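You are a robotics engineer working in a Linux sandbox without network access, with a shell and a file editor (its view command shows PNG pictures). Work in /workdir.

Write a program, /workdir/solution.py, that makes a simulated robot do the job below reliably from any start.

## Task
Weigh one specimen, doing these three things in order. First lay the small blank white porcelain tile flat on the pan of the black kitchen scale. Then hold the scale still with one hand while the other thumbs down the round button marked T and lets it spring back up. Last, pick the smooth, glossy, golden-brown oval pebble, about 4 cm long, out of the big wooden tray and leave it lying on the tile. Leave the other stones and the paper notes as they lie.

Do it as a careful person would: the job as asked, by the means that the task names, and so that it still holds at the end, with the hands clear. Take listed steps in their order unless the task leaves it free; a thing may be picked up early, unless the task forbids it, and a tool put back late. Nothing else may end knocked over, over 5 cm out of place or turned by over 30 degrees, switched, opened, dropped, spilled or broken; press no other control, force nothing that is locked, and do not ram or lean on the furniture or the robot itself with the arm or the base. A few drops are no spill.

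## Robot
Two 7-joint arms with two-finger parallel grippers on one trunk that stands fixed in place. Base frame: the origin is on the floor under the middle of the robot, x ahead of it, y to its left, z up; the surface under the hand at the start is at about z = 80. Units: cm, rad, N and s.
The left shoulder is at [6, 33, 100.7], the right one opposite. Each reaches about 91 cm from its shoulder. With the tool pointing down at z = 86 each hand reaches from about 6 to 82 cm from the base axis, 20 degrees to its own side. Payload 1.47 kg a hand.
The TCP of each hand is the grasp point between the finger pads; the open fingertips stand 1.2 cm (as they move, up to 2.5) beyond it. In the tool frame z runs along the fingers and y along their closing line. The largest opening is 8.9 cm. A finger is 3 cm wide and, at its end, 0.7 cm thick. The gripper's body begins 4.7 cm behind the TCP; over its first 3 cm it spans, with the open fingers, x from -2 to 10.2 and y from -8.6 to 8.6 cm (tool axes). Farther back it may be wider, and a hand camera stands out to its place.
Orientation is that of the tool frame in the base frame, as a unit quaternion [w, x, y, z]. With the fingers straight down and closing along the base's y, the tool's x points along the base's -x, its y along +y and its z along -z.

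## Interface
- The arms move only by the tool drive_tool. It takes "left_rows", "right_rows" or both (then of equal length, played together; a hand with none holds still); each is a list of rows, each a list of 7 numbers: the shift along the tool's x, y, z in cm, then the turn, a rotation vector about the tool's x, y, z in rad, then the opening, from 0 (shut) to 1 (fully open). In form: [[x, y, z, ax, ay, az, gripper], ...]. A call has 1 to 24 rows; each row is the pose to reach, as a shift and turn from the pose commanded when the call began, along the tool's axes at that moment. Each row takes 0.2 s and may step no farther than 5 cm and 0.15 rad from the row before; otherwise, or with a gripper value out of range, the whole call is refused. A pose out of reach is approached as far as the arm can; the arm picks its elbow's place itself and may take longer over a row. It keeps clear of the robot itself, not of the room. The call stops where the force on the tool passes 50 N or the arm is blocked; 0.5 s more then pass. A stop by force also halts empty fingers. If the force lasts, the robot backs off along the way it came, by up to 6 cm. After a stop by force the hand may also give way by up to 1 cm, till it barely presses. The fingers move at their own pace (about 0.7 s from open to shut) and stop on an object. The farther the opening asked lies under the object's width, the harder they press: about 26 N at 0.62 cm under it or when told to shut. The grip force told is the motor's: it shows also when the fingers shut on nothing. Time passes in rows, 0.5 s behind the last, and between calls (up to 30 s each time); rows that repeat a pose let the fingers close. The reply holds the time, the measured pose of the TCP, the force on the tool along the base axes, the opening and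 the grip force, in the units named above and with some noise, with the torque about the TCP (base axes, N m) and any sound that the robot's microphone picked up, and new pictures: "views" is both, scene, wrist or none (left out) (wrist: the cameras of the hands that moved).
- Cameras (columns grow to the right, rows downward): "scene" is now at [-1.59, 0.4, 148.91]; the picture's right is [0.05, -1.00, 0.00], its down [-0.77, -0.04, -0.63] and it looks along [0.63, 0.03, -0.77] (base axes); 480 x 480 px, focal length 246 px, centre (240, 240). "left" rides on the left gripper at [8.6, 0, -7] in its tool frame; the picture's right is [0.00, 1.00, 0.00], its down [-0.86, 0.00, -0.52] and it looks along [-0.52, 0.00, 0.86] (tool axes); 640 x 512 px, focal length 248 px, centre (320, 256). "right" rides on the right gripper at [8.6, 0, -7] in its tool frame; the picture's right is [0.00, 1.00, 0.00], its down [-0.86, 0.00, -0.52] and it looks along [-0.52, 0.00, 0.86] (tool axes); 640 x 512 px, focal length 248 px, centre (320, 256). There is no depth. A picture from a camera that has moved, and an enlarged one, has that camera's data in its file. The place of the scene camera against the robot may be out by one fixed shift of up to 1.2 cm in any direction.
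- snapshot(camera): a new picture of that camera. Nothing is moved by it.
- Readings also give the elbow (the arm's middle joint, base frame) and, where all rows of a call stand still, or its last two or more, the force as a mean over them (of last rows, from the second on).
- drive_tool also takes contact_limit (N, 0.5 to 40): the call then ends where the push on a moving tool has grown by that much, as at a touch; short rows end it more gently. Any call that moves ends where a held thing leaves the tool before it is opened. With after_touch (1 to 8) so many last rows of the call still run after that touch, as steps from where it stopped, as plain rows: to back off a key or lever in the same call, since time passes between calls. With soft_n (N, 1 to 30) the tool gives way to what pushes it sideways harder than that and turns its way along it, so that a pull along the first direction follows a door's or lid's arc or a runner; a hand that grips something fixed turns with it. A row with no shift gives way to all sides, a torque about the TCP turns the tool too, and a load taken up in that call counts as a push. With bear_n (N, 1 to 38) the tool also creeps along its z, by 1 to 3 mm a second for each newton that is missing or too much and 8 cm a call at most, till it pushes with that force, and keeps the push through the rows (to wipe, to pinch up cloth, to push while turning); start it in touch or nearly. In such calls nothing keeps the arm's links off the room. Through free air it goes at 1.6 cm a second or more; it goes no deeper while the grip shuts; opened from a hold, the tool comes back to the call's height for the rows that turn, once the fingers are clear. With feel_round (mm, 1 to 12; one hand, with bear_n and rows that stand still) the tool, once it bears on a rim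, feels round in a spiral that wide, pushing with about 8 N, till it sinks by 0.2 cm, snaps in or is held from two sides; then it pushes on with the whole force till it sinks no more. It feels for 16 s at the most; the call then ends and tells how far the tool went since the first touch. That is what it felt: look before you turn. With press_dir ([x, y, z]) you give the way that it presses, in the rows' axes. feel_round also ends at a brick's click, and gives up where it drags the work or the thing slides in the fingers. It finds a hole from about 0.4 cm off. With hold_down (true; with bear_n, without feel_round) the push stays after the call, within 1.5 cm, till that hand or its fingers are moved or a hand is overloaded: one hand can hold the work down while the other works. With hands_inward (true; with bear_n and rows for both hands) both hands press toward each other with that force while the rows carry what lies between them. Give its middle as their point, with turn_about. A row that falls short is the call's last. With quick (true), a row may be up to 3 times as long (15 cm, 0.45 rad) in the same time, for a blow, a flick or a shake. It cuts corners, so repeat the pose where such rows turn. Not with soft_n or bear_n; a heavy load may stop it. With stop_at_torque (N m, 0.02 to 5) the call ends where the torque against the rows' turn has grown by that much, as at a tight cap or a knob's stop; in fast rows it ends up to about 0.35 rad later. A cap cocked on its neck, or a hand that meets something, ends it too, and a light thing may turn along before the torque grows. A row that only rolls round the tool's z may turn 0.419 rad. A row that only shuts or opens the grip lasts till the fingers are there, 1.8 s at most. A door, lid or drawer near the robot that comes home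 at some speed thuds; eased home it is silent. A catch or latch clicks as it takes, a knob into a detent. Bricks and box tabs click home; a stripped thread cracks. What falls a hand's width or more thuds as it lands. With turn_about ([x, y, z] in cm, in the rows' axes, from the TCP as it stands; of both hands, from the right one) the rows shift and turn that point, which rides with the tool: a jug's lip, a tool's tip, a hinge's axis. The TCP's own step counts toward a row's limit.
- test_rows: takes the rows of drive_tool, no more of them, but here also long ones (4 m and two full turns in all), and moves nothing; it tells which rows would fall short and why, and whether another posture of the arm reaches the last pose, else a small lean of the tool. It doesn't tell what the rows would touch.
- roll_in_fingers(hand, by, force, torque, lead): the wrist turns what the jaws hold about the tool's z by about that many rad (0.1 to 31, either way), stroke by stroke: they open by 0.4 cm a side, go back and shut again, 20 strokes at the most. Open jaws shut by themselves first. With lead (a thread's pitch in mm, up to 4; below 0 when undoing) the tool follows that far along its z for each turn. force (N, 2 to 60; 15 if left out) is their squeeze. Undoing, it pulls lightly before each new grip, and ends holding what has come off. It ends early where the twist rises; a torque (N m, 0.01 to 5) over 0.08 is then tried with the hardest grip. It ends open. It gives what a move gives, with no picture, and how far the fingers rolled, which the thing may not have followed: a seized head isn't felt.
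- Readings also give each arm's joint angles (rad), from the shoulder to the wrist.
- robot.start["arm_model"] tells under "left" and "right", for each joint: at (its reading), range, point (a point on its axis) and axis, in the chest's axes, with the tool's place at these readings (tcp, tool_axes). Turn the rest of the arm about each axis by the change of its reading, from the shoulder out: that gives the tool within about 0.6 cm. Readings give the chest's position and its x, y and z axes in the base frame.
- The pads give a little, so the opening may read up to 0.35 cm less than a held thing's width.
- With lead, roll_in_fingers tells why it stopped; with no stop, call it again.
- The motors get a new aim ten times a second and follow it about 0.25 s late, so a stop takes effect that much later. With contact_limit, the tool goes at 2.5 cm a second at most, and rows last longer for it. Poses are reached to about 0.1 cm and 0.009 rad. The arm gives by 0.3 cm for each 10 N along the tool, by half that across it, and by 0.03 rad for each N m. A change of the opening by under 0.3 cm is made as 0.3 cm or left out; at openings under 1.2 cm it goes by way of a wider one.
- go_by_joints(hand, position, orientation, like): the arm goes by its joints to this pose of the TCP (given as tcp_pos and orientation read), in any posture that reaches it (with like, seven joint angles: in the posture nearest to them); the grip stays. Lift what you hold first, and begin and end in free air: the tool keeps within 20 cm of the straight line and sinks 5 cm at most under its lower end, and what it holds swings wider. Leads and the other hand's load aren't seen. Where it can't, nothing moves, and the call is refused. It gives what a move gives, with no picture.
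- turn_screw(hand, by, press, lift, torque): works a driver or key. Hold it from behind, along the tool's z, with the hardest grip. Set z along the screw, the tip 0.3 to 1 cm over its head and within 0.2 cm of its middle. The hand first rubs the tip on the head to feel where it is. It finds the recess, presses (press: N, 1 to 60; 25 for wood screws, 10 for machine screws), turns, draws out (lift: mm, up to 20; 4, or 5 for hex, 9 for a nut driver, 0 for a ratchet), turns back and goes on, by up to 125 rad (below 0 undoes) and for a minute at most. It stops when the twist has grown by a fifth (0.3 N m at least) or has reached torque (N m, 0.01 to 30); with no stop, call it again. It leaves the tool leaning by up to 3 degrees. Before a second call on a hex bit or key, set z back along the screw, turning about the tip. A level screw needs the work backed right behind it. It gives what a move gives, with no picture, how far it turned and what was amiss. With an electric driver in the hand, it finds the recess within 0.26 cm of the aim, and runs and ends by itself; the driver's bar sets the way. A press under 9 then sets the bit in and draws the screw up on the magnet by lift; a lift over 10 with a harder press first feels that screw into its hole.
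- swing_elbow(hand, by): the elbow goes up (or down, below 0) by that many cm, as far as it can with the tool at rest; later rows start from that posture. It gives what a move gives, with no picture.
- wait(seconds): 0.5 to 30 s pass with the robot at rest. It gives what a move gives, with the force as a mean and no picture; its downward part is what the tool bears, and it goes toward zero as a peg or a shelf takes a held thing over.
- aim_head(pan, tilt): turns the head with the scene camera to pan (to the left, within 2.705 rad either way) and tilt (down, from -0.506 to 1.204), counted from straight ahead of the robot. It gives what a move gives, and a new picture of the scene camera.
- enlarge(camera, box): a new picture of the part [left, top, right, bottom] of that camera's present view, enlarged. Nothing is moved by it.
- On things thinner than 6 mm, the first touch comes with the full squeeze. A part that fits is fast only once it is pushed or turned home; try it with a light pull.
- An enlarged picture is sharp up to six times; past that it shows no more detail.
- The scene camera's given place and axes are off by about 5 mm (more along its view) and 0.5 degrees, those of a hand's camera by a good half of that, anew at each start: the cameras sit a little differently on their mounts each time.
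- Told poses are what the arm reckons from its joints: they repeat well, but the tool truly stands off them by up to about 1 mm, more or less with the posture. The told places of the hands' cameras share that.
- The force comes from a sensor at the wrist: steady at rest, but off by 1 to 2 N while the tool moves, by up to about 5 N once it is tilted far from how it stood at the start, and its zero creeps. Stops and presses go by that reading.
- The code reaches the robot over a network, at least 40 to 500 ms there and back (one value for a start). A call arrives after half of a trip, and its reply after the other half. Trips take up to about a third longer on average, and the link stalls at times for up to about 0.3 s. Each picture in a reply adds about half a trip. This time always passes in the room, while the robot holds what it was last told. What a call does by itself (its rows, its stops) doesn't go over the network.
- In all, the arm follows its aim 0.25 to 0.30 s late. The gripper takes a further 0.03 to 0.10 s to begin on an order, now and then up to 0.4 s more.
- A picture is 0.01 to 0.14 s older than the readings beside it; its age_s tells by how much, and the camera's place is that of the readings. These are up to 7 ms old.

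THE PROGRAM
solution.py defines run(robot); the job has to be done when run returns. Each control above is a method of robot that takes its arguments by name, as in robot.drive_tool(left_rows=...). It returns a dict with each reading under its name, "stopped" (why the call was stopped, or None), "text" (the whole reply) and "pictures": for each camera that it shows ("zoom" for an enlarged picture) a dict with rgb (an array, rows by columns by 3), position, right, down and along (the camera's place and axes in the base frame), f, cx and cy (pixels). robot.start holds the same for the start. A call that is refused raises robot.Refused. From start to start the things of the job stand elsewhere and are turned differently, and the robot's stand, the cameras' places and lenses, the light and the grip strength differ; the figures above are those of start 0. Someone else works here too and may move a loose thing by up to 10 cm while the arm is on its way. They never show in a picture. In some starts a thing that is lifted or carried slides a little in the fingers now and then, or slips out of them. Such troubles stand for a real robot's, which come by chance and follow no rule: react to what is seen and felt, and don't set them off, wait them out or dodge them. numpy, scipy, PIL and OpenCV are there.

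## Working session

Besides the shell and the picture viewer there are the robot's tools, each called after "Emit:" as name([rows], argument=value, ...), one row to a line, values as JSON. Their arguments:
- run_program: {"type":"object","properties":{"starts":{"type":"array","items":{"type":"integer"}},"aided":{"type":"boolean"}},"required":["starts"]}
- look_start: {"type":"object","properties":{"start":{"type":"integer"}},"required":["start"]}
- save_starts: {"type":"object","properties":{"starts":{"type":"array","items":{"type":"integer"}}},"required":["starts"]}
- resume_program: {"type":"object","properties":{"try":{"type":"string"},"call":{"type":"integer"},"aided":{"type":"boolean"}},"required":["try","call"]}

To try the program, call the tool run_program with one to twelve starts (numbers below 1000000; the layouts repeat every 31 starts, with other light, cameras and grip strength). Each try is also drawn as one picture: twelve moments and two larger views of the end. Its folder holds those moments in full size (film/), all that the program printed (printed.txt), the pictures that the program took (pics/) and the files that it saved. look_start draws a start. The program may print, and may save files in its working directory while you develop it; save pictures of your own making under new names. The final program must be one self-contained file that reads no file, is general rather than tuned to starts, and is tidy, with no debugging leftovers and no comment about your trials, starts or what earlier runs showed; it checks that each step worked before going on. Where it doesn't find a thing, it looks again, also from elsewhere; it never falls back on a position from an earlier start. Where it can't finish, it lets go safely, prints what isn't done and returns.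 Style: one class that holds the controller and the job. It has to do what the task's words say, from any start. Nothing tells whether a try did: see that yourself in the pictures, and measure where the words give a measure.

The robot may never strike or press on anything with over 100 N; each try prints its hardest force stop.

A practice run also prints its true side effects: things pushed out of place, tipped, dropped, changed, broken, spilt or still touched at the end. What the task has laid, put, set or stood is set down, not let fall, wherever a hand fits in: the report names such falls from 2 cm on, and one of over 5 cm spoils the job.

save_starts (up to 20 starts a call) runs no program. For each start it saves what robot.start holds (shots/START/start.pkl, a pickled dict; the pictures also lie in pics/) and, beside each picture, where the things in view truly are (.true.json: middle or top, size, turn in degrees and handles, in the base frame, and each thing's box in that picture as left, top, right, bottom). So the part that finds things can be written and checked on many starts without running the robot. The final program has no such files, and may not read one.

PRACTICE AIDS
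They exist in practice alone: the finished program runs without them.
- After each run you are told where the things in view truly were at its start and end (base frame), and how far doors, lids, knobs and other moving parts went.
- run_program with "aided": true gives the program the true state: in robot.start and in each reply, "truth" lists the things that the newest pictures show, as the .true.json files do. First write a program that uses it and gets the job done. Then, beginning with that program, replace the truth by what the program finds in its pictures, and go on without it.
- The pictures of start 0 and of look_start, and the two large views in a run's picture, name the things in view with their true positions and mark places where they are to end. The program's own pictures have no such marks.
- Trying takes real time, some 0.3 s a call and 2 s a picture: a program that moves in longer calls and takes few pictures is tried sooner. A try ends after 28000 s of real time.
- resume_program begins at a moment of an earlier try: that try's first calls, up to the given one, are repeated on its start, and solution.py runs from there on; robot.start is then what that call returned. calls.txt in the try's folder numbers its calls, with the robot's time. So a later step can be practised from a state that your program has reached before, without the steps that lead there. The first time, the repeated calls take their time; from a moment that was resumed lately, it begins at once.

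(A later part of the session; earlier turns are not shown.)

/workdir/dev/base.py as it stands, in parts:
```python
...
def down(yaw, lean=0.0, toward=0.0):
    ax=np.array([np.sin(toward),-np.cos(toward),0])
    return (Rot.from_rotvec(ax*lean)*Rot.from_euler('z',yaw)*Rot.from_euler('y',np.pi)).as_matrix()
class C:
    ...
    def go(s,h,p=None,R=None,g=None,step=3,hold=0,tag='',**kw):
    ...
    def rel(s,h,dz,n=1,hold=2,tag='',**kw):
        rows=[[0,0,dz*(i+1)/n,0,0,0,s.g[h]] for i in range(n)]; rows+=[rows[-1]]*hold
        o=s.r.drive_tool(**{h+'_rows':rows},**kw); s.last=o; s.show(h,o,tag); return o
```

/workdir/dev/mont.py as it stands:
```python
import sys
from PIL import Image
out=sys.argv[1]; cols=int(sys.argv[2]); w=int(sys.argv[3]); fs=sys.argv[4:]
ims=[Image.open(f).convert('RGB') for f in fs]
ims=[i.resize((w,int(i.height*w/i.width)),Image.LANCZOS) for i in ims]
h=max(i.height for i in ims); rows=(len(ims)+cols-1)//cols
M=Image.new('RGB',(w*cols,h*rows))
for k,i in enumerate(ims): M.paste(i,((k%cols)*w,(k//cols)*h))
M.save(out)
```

```bash
cd /workdir; grep -E "^(TOUCH|bear)" runs/004_start0/printed.txt | sed -e 's/ q \[.*//' ; P=runs/004_start0/pics; ls $P | grep png | tr '\n' ' '; python3 dev/mont.py dev/m.png 4 400 $(ls $P/*_right.png | tail -n +2)
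```

```text
TOUCH scale left t 14.3 [33.11, -12.4, 83.05] F [-0.2, -0.1, 0.5] T [0.01, -0.02, 0.01] w 0.0 19.1
bear left t 15.8 [33.06, -12.45, 82.44] F [-2.4, 4.2, 8.3] T [0.04, 0.02, 0.0] w 0.0 19.5
TOUCH scale left t 21.3 [33.84, -12.93, 83.04] F [-0.3, 0.1, 0.0] T [-0.02, -0.05, 0.01] w 0.0 19.5
bear left t 22.7 [33.82, -12.95, 82.44] F [-1.7, 3.2, 8.1] T [0.13, 0.13, 0.0] w 0.0 19.5
TOUCH scale left t 28.5 [36.04, -8.33, 82.92] F [-0.4, 0.2, 0.3] T [-0.04, -0.06, 0.01] w 0.0 19.4
bear left t 29.9 [36.14, -8.39, 82.43] F [-2.7, 3.4, 8.2] T [0.04, 0.01, 0.02] w 0.0 19.7
TOUCH scale left t 35.6 [39.25, -4.52, 82.96] F [0.1, 0.0, 0.1] T [0.0, 0.01, 0.0] w 0.0 19.5
bear left t 37.1 [39.24, -4.55, 82.44] F [-2.0, 2.5, 6.5] T [0.04, 0.03, -0.01] w 0.0 19.7
TOUCH scale left t 42.6 [40.77, -5.69, 82.95] F [0.1, 0.1, 0.2] T [-0.02, 0.03, 0.01] w 0.0 19.6
bear left t 44.1 [40.77, -5.69, 82.43] F [-2.6, 3.2, 7.9] T [0.05, 0.06, 0.01] w 0.0 20.0
TOUCH scale left t 51.8 [45.85, -5.98, 82.92] F [0.2, 0.3, 0.1] T [-0.05, 0.02, 0.01] w 0.0 19.8
bear left t 53.3 [45.87, -6.02, 82.45] F [-1.5, 1.2, 6.6] T [-0.06, 0.08, -0.02] w 0.0 19.7
TOUCH scale left t 58.8 [45.43, -6.65, 82.98] F [0.3, 0.0, 0.2] T [-0.01, 0.05, 0.01] w 0.0 20.5
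bear left t 60.3 [45.36, -6.67, 82.43] F [-2.4, 3.1, 8.0] T [0.03, 0.15, -0.01] w 0.0 19.4
TOUCH scale left t 66.6 [51.68, -11.66, 82.97] F [0.2, -0.1, 0.0] T [0.01, 0.04, 0.01] w 0.0 19.8
bear left t 68.0 [51.66, -11.65, 82.45] F [-2.0, 2.5, 6.8] T [0.01, 0.11, -0.02] w 0.0 20.0
TOUCH scale left t 75.8 [52.4, -13.48, 82.95] F [0.2, -0.1, 0.1] T [0.01, 0.03, 0.01] w 0.0 19.8
bear left t 77.2 [52.42, -13.56, 82.44] F [-2.9, 3.1, 8.0] T [0.07, 0.11, 0.01] w 0.0 19.7
TOUCH scale left t 82.9 [51.43, -12.71, 82.93] F [0.0, 0.4, 0.1] T [-0.06, 0.01, 0.02] w 0.0 20.0
bear left t 84.4 [51.47, -12.76, 82.45] F [-1.4, 2.1, 6.2] T [0.05, 0.15, 0.02] w 0.0 19.7
000_left.png 000_right.png 000_scene.png 011_right.png 019_right.png 026_right.png 033_right.png 040_right.png 047_right.png 055_right.png 062_right.png 070_right.png 077_right.png 081_left.png 082_left.png 083_left.png 085_left.png 086_left.png 089_left.png 090_left.png 092_right.png 
```

View /workdir/dev/m.png

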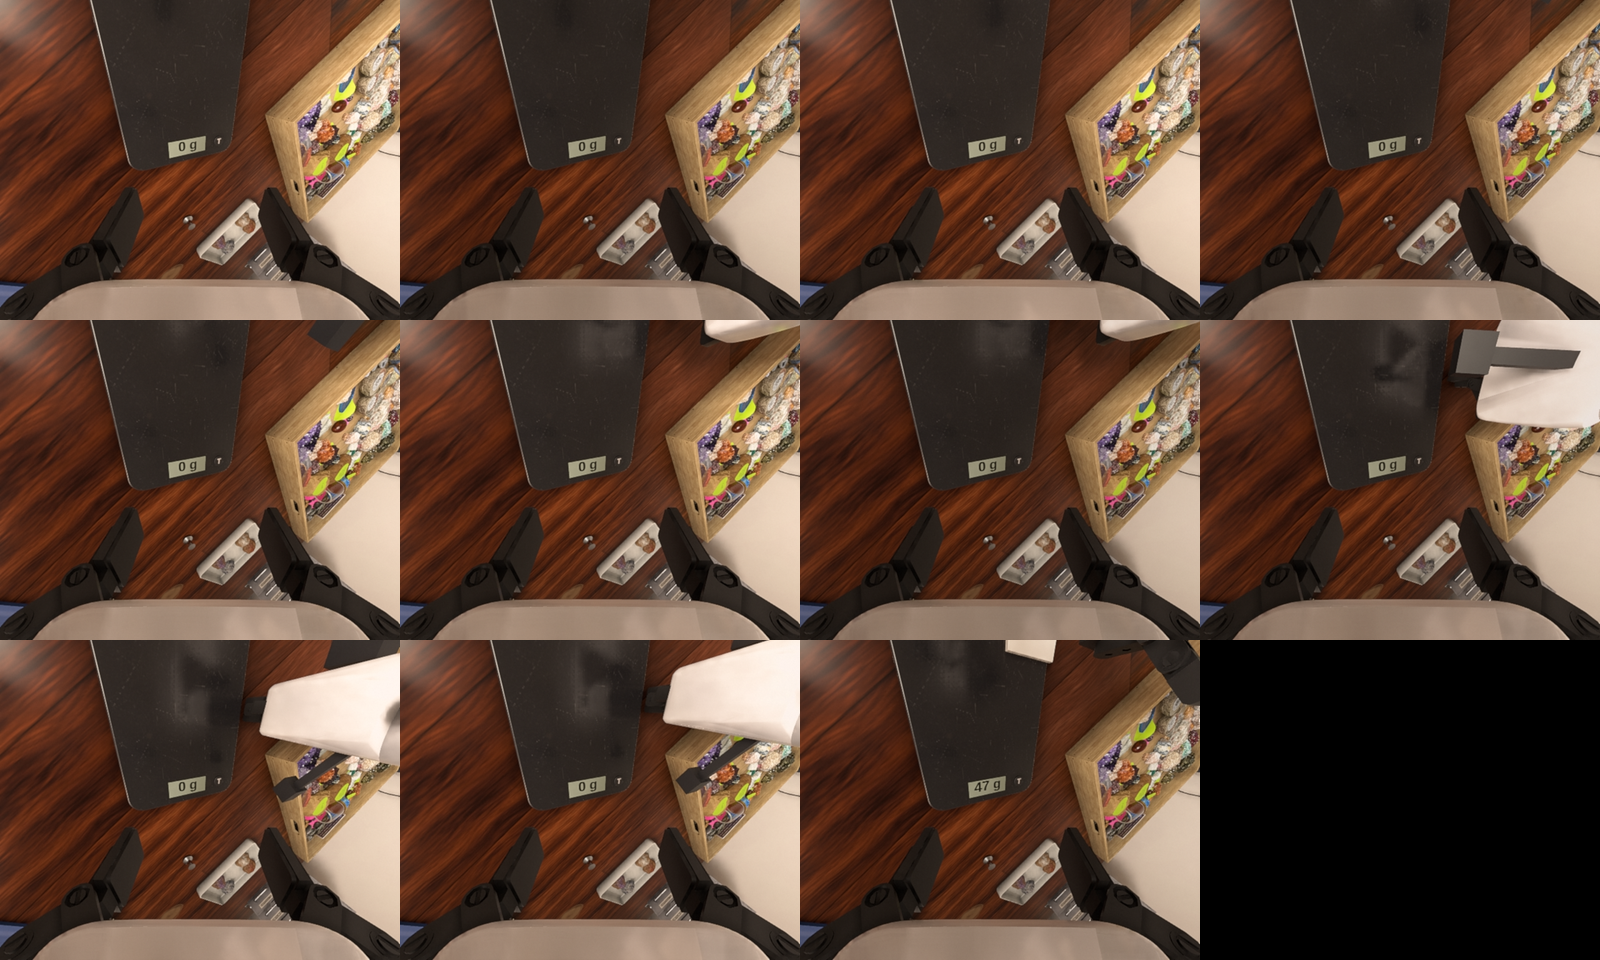

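```bash
cd /workdir; cat dev/base.py > solution.py; cat >> solution.py <<'E'
def run(robot):
    c=C(robot)
    def S(x,y,z):
        t=[t for t in c.T if t['name']=='kitchen scale'][0]
        yaw=np.radians(t['yaw']); sc=np.array(t['centre'][:2]+[0])
        return sc+np.array([x*np.cos(yaw)-y*np.sin(yaw),x*np.sin(yaw)+y*np.cos(yaw),z])
    yaw=np.radians(52)
    c.go('right',[45,-35,100],down(0))
    c.go('right',[50,-32,95],down(-0.6,0.5,1.0))
    c.go('left',[40,5,95],down(1.0),g=0); c.go('left',[38,-5,92],down(yaw+np.pi/2),g=0)
    c.T=robot.snapshot(camera='right')['truth']; print(S(0,0,0))
    S0=S(0,0,0)
    c.go('right',S0+[8,-20,97],down(-0.6,0.5,1.0))
    for (x,y,a) in ((-5,10.2,0),(0,10.2,0),(5,10.2,0),(5,9.3,0),(7.9,4,1),(7,4,1),(7.9,-4,1),(6,-6.2,0),(6,-5.2,0),(6,-4.2,0)):
        R=down(yaw+(np.pi/2 if not a else 0))
        c.go('left',S(x,y,87),R,g=0)
        c.T=robot.snapshot(camera='right')['truth']; print(S(0,0,0))
        c.go('left',S(x,y,84.8),R,g=0)
        c.go('left',S(x,y,83.8),R,step=0.2,contact_limit=3,tag='TOUCH scale')
        c.rel('left',0,hold=3,bear_n=6,hold_down=True,tag='bear')
        robot.snapshot(camera='right')
        c.go('left',S(x,y,87))
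E
```

```text
(no output)
```

Emit:
run_program(starts=[0], aided=true)

```text
start 0: the program ran to its end; ended at 80 s after 76 calls; force stops 0; side effects: none; picture: runs/005_start0/film.png
truly, at the start (base frame, cm): porcelain streak plate middle [53.1, 35.4, 80.3], turned -149.0 degrees; kitchen scale pan top [42.8, -13.6, 81.8], turned 52.0 degrees; kitchen scale middle [44.2, -14.7, 80.9], turned 52.0 degrees; kitchen scale tare button middle [54.4, -15.6, 81.9], slid to -0.0 (shut 0.0, open 0.2); tumbled carnelian middle [77.3, 8.1, 82.0], turned -90.0 degrees; dark blue dyed geode half middle [66.1, 24.9, 81.7], turned -90.0 degrees; red agate geode middle [66.5, 15.5, 81.9], turned -90.0 degrees; narrow geode half middle [67.6, 18.2, 81.7], turned -90.0 degrees; round desert rose middle [65.5, 36.0, 82.7], turned -90.0 degrees; pink geodes note middle [67.5, 25.3, 80.8], its own corners [[64.6, 27.6, 80.8], [65.4, 22.7, 80.8], [69.7, 22.7, 80.8], [70.5, 27.6, 80.8]], 100% lying open; teal dyed geode half middle [68.7, 27.2, 81.7], turned -90.0 degrees; peach stilbite on basalt middle [66.8, 8.2, 82.0], turned -90.0 degrees; small grey geode half middle [70.4, 21.9, 81.6], turned -90.0 degrees; gypsum fan middle [68.3, 34.5, 82.3], turned -90.0 degrees; small gypsum fan middle [69.2, 31.5, 82.0], turned -90.0 degrees; wide pink geode half middle [72.2, 18.1, 82.2], turned -90.0 degrees
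truly, at the end (base frame, cm): porcelain streak plate middle [53.1, 35.4, 80.3], turned -149.0 degrees; kitchen scale pan top [42.8, -13.6, 81.8], turned 52.0 degrees; kitchen scale middle [44.2, -14.7, 80.9], turned 52.0 degrees; kitchen scale tare button middle [54.4, -15.6, 81.9], slid to -0.0 (shut 0.0, open 0.2); tumbled carnelian middle [77.3, 8.1, 82.0], turned -90.0 degrees; big amethyst cluster middle [66.2, -7.3, 82.9], turned -90.0 degrees; pale amethyst middle [70.9, -9.1, 82.9], turned -90.0 degrees; long dark amethyst middle [70.5, -4.1, 82.4], turned -90.0 degrees; steel pin magnet middle [69.0, -39.0, 81.3], turned -90.0 degrees; alabaster slab middle [70.9, 2.0, 81.4], turned -90.0 degrees; peach stilbite on basalt middle [66.8, 8.2, 82.0], turned -90.0 degrees; green magnesite note middle [72.3, 3.1, 80.8], its own corners [[69.3, 5.3, 80.9], [70.0, 0.6, 80.8], [74.0, -0.2, 80.8], [74.9, 5.7, 80.8]], 100% lying open; grey and purple jasper middle [76.9, -7.8, 82.2], turned -90.0 degrees; white magnesite slab middle [73.3, 2.5, 81.5], turned -90.0 degrees; red banded jasper middle [82.3, -7.7, 82.3], turned -90.0 degrees; blue agate slice middle [71.4, 11.5, 81.1], turned -90.0 degrees
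truly, parts that move: kitchen scale tare button slides from 0 (shut) to 2 (open) mm: -0 at the start, -0 to -0 on the way, -0 at the end
r along as the tool got"]
bear left t 64.8 [52.72, -13.8, 84.23] F [-2.2, 2.6, 6.5] T [0.05, 0.08, -0.01] w 0.0 19.6 q [0.747, 0.791, 0.059, 1.253, -0.045, 1.1, 0.143] None []
 left t 65.9 [52.73, -13.67, 86.37] F [0.2, 0.2, -1.0] T [-0.02, 0.04, 0.01] w 0.0 19.4 q [0.745, 0.77, 0.061, 1.225, -0.044, 1.152, 0.141] None []
 left t 66.7 [51.96, -13.24, 87.24] F [0.3, 0.3, 0.0] T [-0.05, 0.05, 0.0] w 0.0 19.7 q [0.749, 0.716, 0.059, 1.295, -0.049, 1.127, 0.15] None []
[ 44.2 -14.7   0. ]
 left t 68.1 [52.05, -13.17, 84.74] F [0.1, 0.2, -0.1] T [-0.03, 0.02, 0.0] w 0.0 19.4 q [0.744, 0.747, 0.063, 1.312, -0.045, 1.082, 0.147] None []
TOUCH scale left t 69.9 [52.02, -13.21, 84.24] F [0.2, 0.2, 0.4] T [-0.03, 0.04, 0.01] w 0.0 20.1 q [0.744, 0.752, 0.063, 1.319, -0.047, 1.07, 0.147] stopped in row 5 (left hand): the force on the tool changed by as much as was asked; the commanded pose now lies on the row's line, as far along as the tool got ["stopped in row 5 (left hand): the force on the tool changed by as much as was asked; the commanded pose now lies on the row's line, as far along as the tool got"]
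bear left t 71.3 [52.04, -13.23, 84.23] F [-1.9, 2.7, 6.8] T [0.02, 0.12, 0.01] w 0.0 19.5 q [0.744, 0.754, 0.063, 1.318, -0.047, 1.072, 0.147] None []
 left t 72.5 [51.96, -13.11, 86.65] F [0.4, 0.2, 0.2] T [-0.04, 0.05, 0.01] w 0.0 19.8 q [0.742, 0.721, 0.066, 1.302, -0.045, 1.119, 0.147] None []
 left t 73.3 [51.18, -12.57, 86.93] F [0.9, 0.2, 0.2] T [-0.02, 0.12, 0.0] w 0.0 19.8 q [0.744, 0.682, 0.065, 1.358, -0.047, 1.103, 0.157] None []
[ 44.2 -14.7   0. ]
 left t 74.5 [51.21, -12.52, 84.82] F [0.3, -0.3, 0.0] T [0.03, 0.05, 0.0] w 0.0 19.6 q [0.742, 0.705, 0.065, 1.381, -0.049, 1.059, 0.157] None []
TOUCH scale left t 76.4 [51.25, -12.64, 84.21] F [0.2, -0.1, 0.3] T [0.01, 0.02, 0.01] w 0.0 19.1 q [0.742, 0.714, 0.066, 1.384, -0.051, 1.045, 0.154] stopped in row 6 (left hand): the force on the tool changed by as much as was asked; the commanded pose now lies on the row's line, as far along as the tool got ["stopped in row 6 (left hand): the force on the tool changed by as much as was asked; the commanded pose now lies on the row's line, as far along as the tool got"]
bear left t 77.9 [51.26, -12.66, 84.2] F [-2.2, 2.5, 6.4] T [0.04, 0.07, 0.0] w 0.0 19.3 q [0.742, 0.716, 0.066, 1.382, -0.051, 1.045, 0.154] None []
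 left t 79.7 [51.17, -12.46, 86.57] F [0.2, 0.2, 0.2] T [-0.03, 0.04, 0.01] w 0.0 19.4 q [0.74, 0.681, 0.07, 1.37, -0.051, 1.091, 0.152] None []
```

```bash
cd /workdir; grep -E "^(bear)" runs/005_start0/printed.txt | sed -e 's/ q \[.*//' ; P=runs/005_start0/pics; python3 dev/mont.py dev/m.png 5 320 $(ls $P/*_right.png | tail -n +3 | awk 'NR%2==0')
```

```text
bear left t 16.3 [33.13, -12.39, 84.23] F [-1.5, 1.8, 6.0] T [0.1, 0.0, 0.02] w 0.0 19.9
bear left t 22.6 [36.2, -8.47, 84.25] F [-1.5, 0.7, 5.5] T [-0.04, -0.01, 0.03] w 0.0 20.6
bear left t 28.8 [39.3, -4.55, 84.23] F [-1.6, 0.5, 5.6] T [0.04, 0.05, 0.02] w 0.0 20.2
bear left t 35.0 [40.01, -5.07, 84.24] F [-1.2, 1.9, 5.9] T [0.1, 0.14, 0.01] w 0.0 19.9
bear left t 43.4 [45.98, -6.0, 84.22] F [-2.7, 3.1, 7.6] T [0.03, 0.09, 0.01] w 0.0 19.8
bear left t 49.5 [45.39, -6.7, 84.24] F [-1.7, 2.3, 5.8] T [-0.02, 0.12, -0.04] w 0.0 19.9
bear left t 56.2 [52.23, -10.98, 84.23] F [-2.3, 2.9, 6.4] T [-0.04, 0.11, -0.03] w 0.0 19.8
bear left t 64.8 [52.72, -13.8, 84.23] F [-2.2, 2.6, 6.5] T [0.05, 0.08, -0.01] w 0.0 19.6
bear left t 71.3 [52.04, -13.23, 84.23] F [-1.9, 2.7, 6.8] T [0.02, 0.12, 0.01] w 0.0 19.5
bear left t 77.9 [51.26, -12.66, 84.2] F [-2.2, 2.5, 6.4] T [0.04, 0.07, 0.0] w 0.0 19.3
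```

View /workdir/dev/m.png

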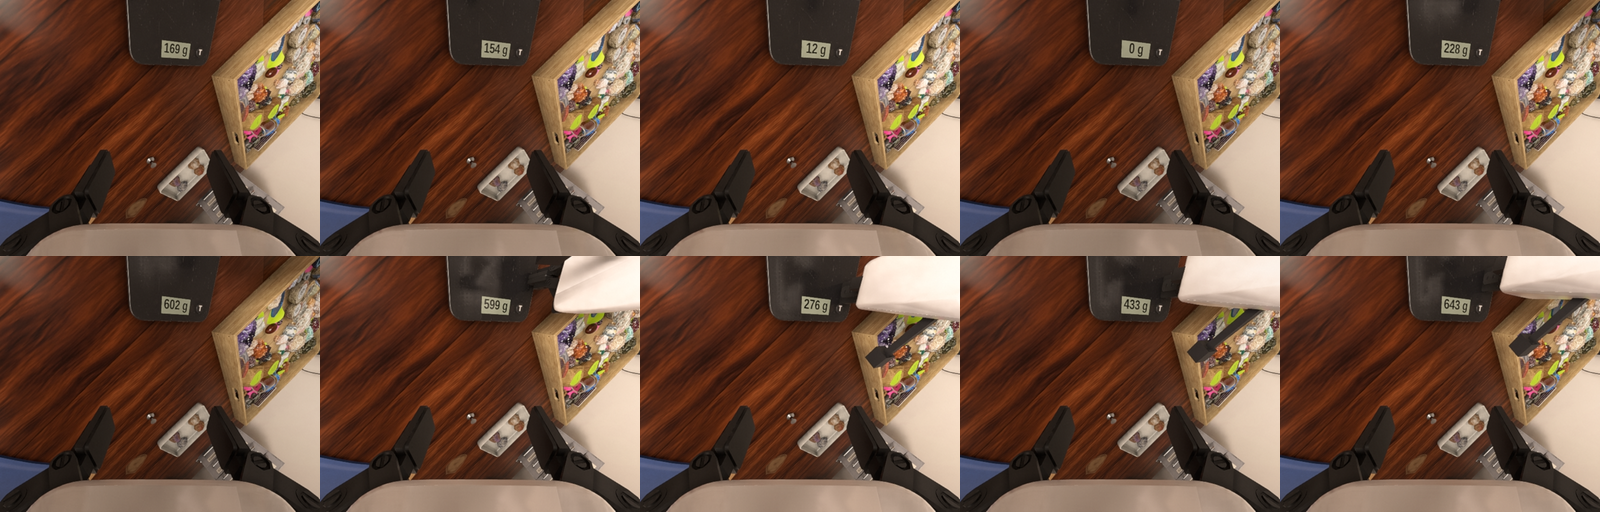

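```bash
cd /workdir; cat > dev/util.py <<'E'
import json, numpy as np, cv2, pickle
from PIL import Image
def load(path):
    p=json.load(open(path+'.json')); p={k:(np.array(v) if isinstance(v,list) else v) for k,v in p.items()}
    p['rgb']=np.array(Image.open(path+'.png').convert('RGB')); return p
def proj(p,X):
    d=np.asarray(X,float)-p['position']; z=d@p['along']
    return np.stack([p['cx']+p['f']*(d@p['right'])/z,p['cy']+p['f']*(d@p['down'])/z],-1)
def ray(p,uv):
    uv=np.asarray(uv,float)
    return p['along']+((uv[...,:1]-p['cx'])*p['right']+(uv[...,1:]-p['cy'])*p['down'])/p['f']
def hit(p,uv,z):
    r=ray(p,uv); return p['position']+r*((z-p['position'][2])/r[...,2:])
def ortho(p,c,yaw,z,w,h,res):
    xs=(np.arange(int(w*res))+.5)/res-w/2; ys=h/2-(np.arange(int(h*res))+.5)/res
    X,Y=np.meshgrid(xs,ys)
    P=np.stack([c[0]+X*np.cos(yaw)-Y*np.sin(yaw),c[1]+X*np.sin(yaw)+Y*np.cos(yaw),np.full_like(X,z)],-1)
    uv=(proj(p,P)-.5).astype(np.float32)
    return cv2.remap(p['rgb'],uv[...,0],uv[...,1],cv2.INTER_LINEAR)
def truth(s):
    T={}
    for c in ('scene','left','right'):
        for t in json.load(open(f'shots/{s}/pics/000_{c}.true.json'))['things']: T[t['name']]=t
    return T
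def start(s): return pickle.load(open(f'shots/{s}/start.pkl','rb'))
E
cat > dev/t1.py <<'E'
import sys; sys.path.insert(0,'dev')
from util import *
ims=[]
for f in ('runs/002_start0/pics/001_right','runs/002_start0/pics/002_right'):
    p=load(f); o=ortho(p,(44.2,-14.7),np.radians(52),81.8,22,26,30).copy()
    for x in range(-10,11):
        cv2.line(o,(int((x+11)*30),770),(int((x+11)*30),780 if x else 760),(0,255,0),1)
    cv2.rectangle(o,(int(2.5*30),60),(int(19.5*30),720),(0,255,255),1)
    ims.append(o)
Image.fromarray(np.hstack(ims)).save('dev/m.png')
crops=[]
for s in range(16):
    d=start(s); print(s,[ (c,d['pictures'][c]['f']) for c in d['pictures']], d['left_gripper_width'])
    if s<8: crops.append(cv2.resize(d['pictures']['left']['rgb'][270:512,100:540],None,fx=1,fy=1))
Image.fromarray(np.vstack([np.hstack(crops[i:i+4]) for i in (0,4)])).save('dev/m2.png')
E
python3 dev/t1.py
```

```text
0 [('scene', 246.0), ('right', 247.6), ('left', 247.6)] 8.88
1 [('scene', 219.5), ('right', 247.6), ('left', 247.6)] 8.87
2 [('scene', 193.1), ('right', 247.6), ('left', 247.6)] 8.88
3 [('scene', 191.3), ('right', 247.6), ('left', 247.6)] 8.87
4 [('scene', 234.4), ('right', 247.6), ('left', 247.6)] 8.9
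5 [('scene', 193.5), ('right', 247.6), ('left', 247.6)] 8.88
6 [('scene', 221.6), ('right', 247.6), ('left', 247.6)] 8.88
7 [('scene', 241.6), ('right', 247.6), ('left', 247.6)] 8.89
8 [('scene', 224.2), ('right', 247.6), ('left', 247.6)] 8.89
9 [('scene', 182.1), ('right', 247.6), ('left', 247.6)] 8.88
10 [('scene', 187.0), ('right', 247.6), ('left', 247.6)] 8.88
11 [('scene', 224.4), ('right', 247.6), ('left', 247.6)] 8.88
12 [('scene', 199.0), ('right', 247.6), ('left', 247.6)] 8.88
13 [('scene', 212.9), ('right', 247.6), ('left', 247.6)] 8.88
14 [('scene', 188.6), ('right', 247.6), ('left', 247.6)] 8.89
15 [('scene', 186.9), ('right', 247.6), ('left', 247.6)] 8.88
```

View /workdir/dev/m.png

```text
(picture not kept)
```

View /workdir/dev/m2.png

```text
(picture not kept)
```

```bash
cd /workdir; cat > dev/t2.py <<'E'
import sys; sys.path.insert(0,'dev')
from util import *
from scipy.spatial.transform import Rotation as Rot
np.set_printoptions(precision=3,suppress=True)
crops=[]
for s in range(16):
    d=start(s)
    for h in ('left','right'):
        p=d['pictures'][h]; q=d[h+'_orientation']; R=Rot.from_quat(q[1:]+q[:1]).as_matrix(); t=np.array(d[h+'_tcp_pos'])
        if s<5: print(s,h,R.T@(p['position']-t),R.T@p['along'],R.T@p['right'], proj(p,[t+R@[1.5,-4.44,1.23],t+R@[1.5,4.44,1.23]]).ravel())
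        if s<6:
            g=lambda a:(255*(a/255.)**0.5).astype(np.uint8)
            crops.append(np.hstack([cv2.resize(g(p['rgb'][280:370,x:x+70]),None,fx=3,fy=3,interpolation=cv2.INTER_CUBIC) for x in (175,400)]))
Image.fromarray(np.vstack([np.hstack(crops[i:i+4]) for i in (0,4,8)])).save('dev/m2.png')
E
python3 dev/t2.py
```

```text
0 left [ 8.56  0.06 -6.99] [-0.518 -0.001  0.856] [-0.002  1.    -0.   ] [215.999 297.509 421.714 297.2  ]
0 right [ 8.59 -0.03 -7.04] [-0.518 -0.     0.856] [-0.002  1.    -0.001] [218.497 297.345 423.11  296.942]
1 left [ 8.72  0.04 -7.  ] [-0.517 -0.002  0.856] [-0.001  1.     0.002] [217.703 300.106 421.681 300.203]
1 right [ 8.64   0.096 -7.03 ] [-0.518 -0.001  0.856] [-0.     1.     0.001] [216.076 298.082 420.338 298.228]
2 left [ 8.51  0.03 -6.99] [-0.517  0.001  0.856] [ 0.     1.    -0.001] [215.991 296.8   422.261 296.756]
2 right [ 8.594 -0.064 -7.073] [-0.517  0.002  0.856] [ 0.002  1.    -0.001] [218.81  296.876 422.868 296.921]
3 left [ 8.52 -0.03 -6.98] [-0.519  0.002  0.855] [ 0.001  1.    -0.002] [217.022 296.557 423.261 296.432]
3 right [ 8.606 -0.049 -7.037] [-0.518  0.001  0.856] [-0.     1.    -0.002] [218.499 297.568 422.976 297.339]
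4 left [ 8.71 -0.06 -6.98] [-0.515  0.     0.857] [-0.     1.    -0.001] [219.046 300.913 423.552 300.755]
4 right [ 8.66   0.026 -7.04 ] [-0.515  0.     0.857] [-0.  1. -0.] [217.402 299.042 421.423 298.954]
```

View /workdir/dev/m2.png

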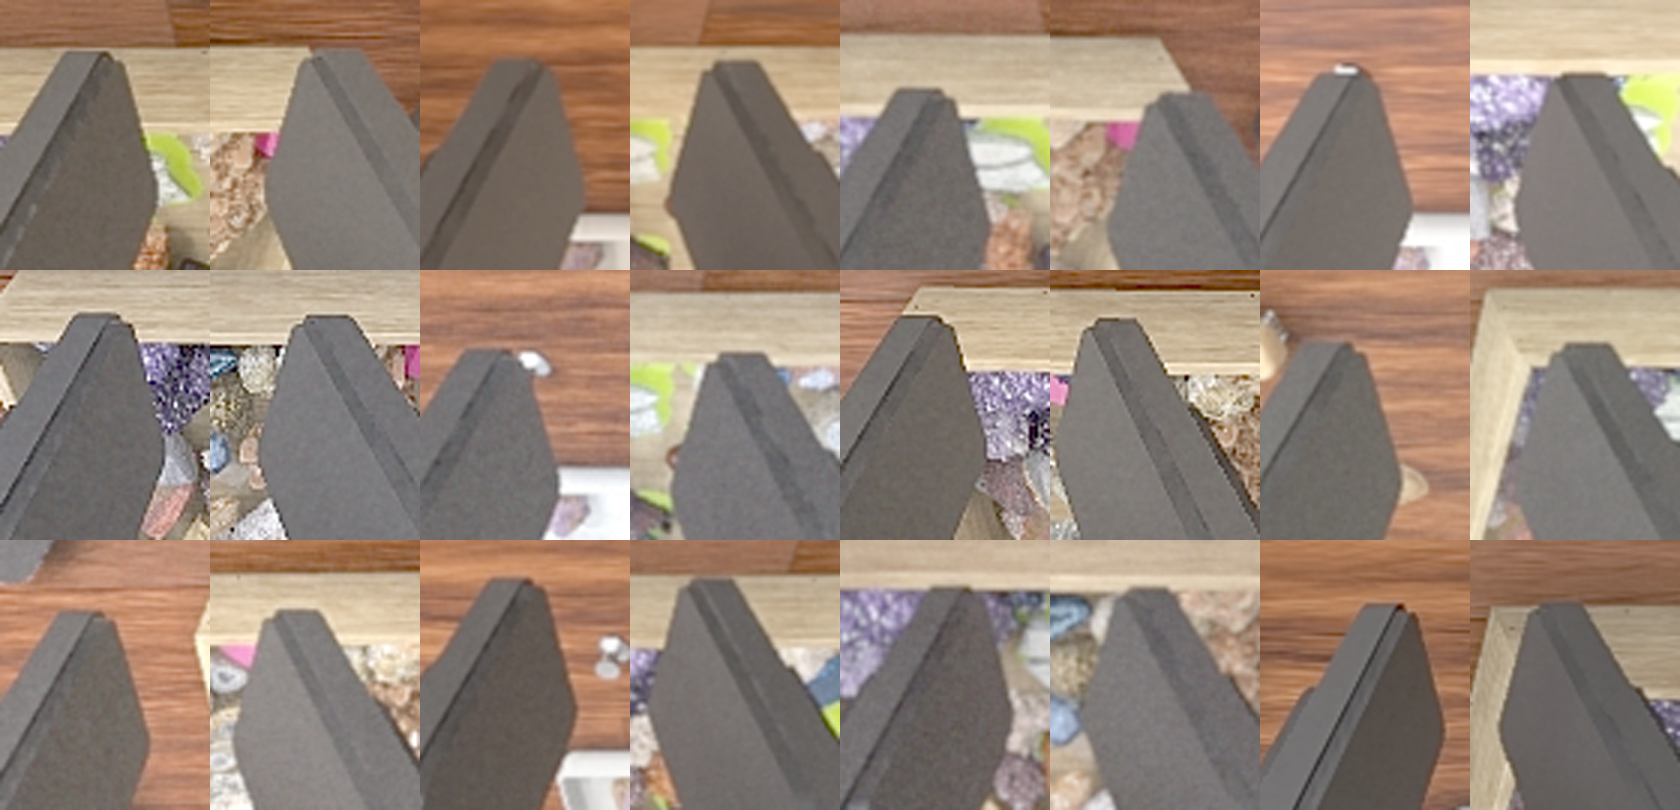

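```bash
cd /workdir; cat > dev/t3.py <<'E'
import sys; sys.path.insert(0,'dev')
from util import *
np.set_printoptions(precision=2,suppress=True,linewidth=150)
for s in range(16):
    d=start(s); print(s,d['left_joint angles'],d['right_joint angles'])
ims=[]
for f,z in (('runs/002_start0/pics/008_left',88),('runs/002_start0/pics/010_left',88),('runs/002_start0/pics/008_left',80.8)):
    p=load(f); o=ortho(p,(80,13),-np.pi/2,z,70,56,9).copy()
    for x in range(55,108,5):
        v=int((28-(x-80))*9); cv2.line(o,(0,v),(12,v),(0,255,0),1); cv2.putText(o,str(x),(14,v+4),0,0.4,(0,255,0))
    for y in range(-20,48,5):
        u=int((35-(y-13))*9); cv2.line(o,(u,492),(u,504),(0,255,0),1); cv2.putText(o,str(y),(u-8,488),0,0.4,(0,255,0))
    ims.append(o)
Image.fromarray(np.hstack(ims)).save('dev/m.png')
# triangulate near rim: inner top edge row in two pictures
a=load('runs/002_start0/pics/010_left'); b=load('runs/002_start0/pics/011_left')
for va,vb in ((96,47),(85,22)):
    ra,rb=ray(a,[320,va]),ray(b,[320,vb]); A=np.array([[ra[0],-rb[0]],[ra[2],-rb[2]]]); t=np.linalg.solve(A,(b['position']-a['position'])[[0,2]]); print(a['position']+t[0]*ra)
E
python3 dev/t3.py
```

```text
0 [0.639, -0.408, -0.267, 2.093, -0.105, 1.443, -2.735] [1.121, -0.464, -0.424, 1.934, -0.185, 1.634, -2.416]
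1 [1.068, -0.497, -0.403, 2.079, -0.188, 1.527, -2.423] [1.602, -0.775, -0.976, 2.091, -0.62, 1.557, -2.34]
2 [0.817, -0.23, -0.134, 1.906, -0.031, 1.464, -2.454] [1.136, -0.628, -0.436, 2.019, -0.253, 1.702, -2.4]
3 [0.663, -0.251, -0.01, 1.983, -0.003, 1.41, -2.489] [1.306, -0.89, -0.654, 2.096, -0.504, 1.787, -2.407]
4 [0.731, -0.237, 0.108, 1.773, 0.026, 1.606, -2.304] [1.105, -0.696, -0.426, 2.101, -0.272, 1.688, -2.403]
5 [0.246, 0.044, 0.26, 1.747, -0.012, 1.351, -2.632] [-1.129, -0.684, 0.833, 2.159, 0.489, 1.494, 2.677]
6 [-0.871, -0.278, 0.271, 2.051, 0.075, 1.361, 2.517] [1.267, -0.771, -0.721, 2.217, -0.48, 1.56, -2.429]
7 [-1.018, -0.607, 0.75, 2.103, 0.4, 1.513, 2.752] [0.632, -0.154, 0.059, 1.77, 0.009, 1.525, -2.45]
8 [0.927, -0.36, -0.272, 1.892, -0.094, 1.595, -2.471] [1.403, -0.567, -0.827, 2.14, -0.412, 1.421, -2.416]
9 [1.061, -0.463, -0.389, 2.014, -0.171, 1.559, -2.429] [1.365, -0.625, -0.754, 2.047, -0.414, 1.58, -2.433]
10 [0.93, -0.375, -0.281, 2.044, -0.101, 1.459, -2.461] [1.241, -0.815, -0.698, 2.222, -0.487, 1.597, -2.442]
11 [1.082, -0.48, -0.401, 1.979, -0.182, 1.611, -2.428] [1.466, -0.417, -0.871, 2.044, -0.321, 1.386, -2.44]
12 [0.986, -0.754, -0.538, 2.149, -0.36, 1.663, -2.599] [0.792, -0.278, -0.134, 2.025, -0.037, 1.391, -2.471]
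13 [0.843, -0.168, -0.333, 1.955, -0.056, 1.346, -2.615] [1.108, -0.433, -0.414, 1.953, -0.169, 1.587, -2.416]
14 [0.667, -0.255, -0.017, 1.95, -0.005, 1.447, -2.492] [1.34, -0.668, -0.794, 2.218, -0.463, 1.445, -2.412]
15 [0.138, 0.106, 0.419, 1.525, -0.044, 1.518, -2.587] [1.292, -0.787, -0.684, 2.096, -0.466, 1.693, -2.429]
[62.86 10.15 85.67]
[62.07 10.14 86.46]
```

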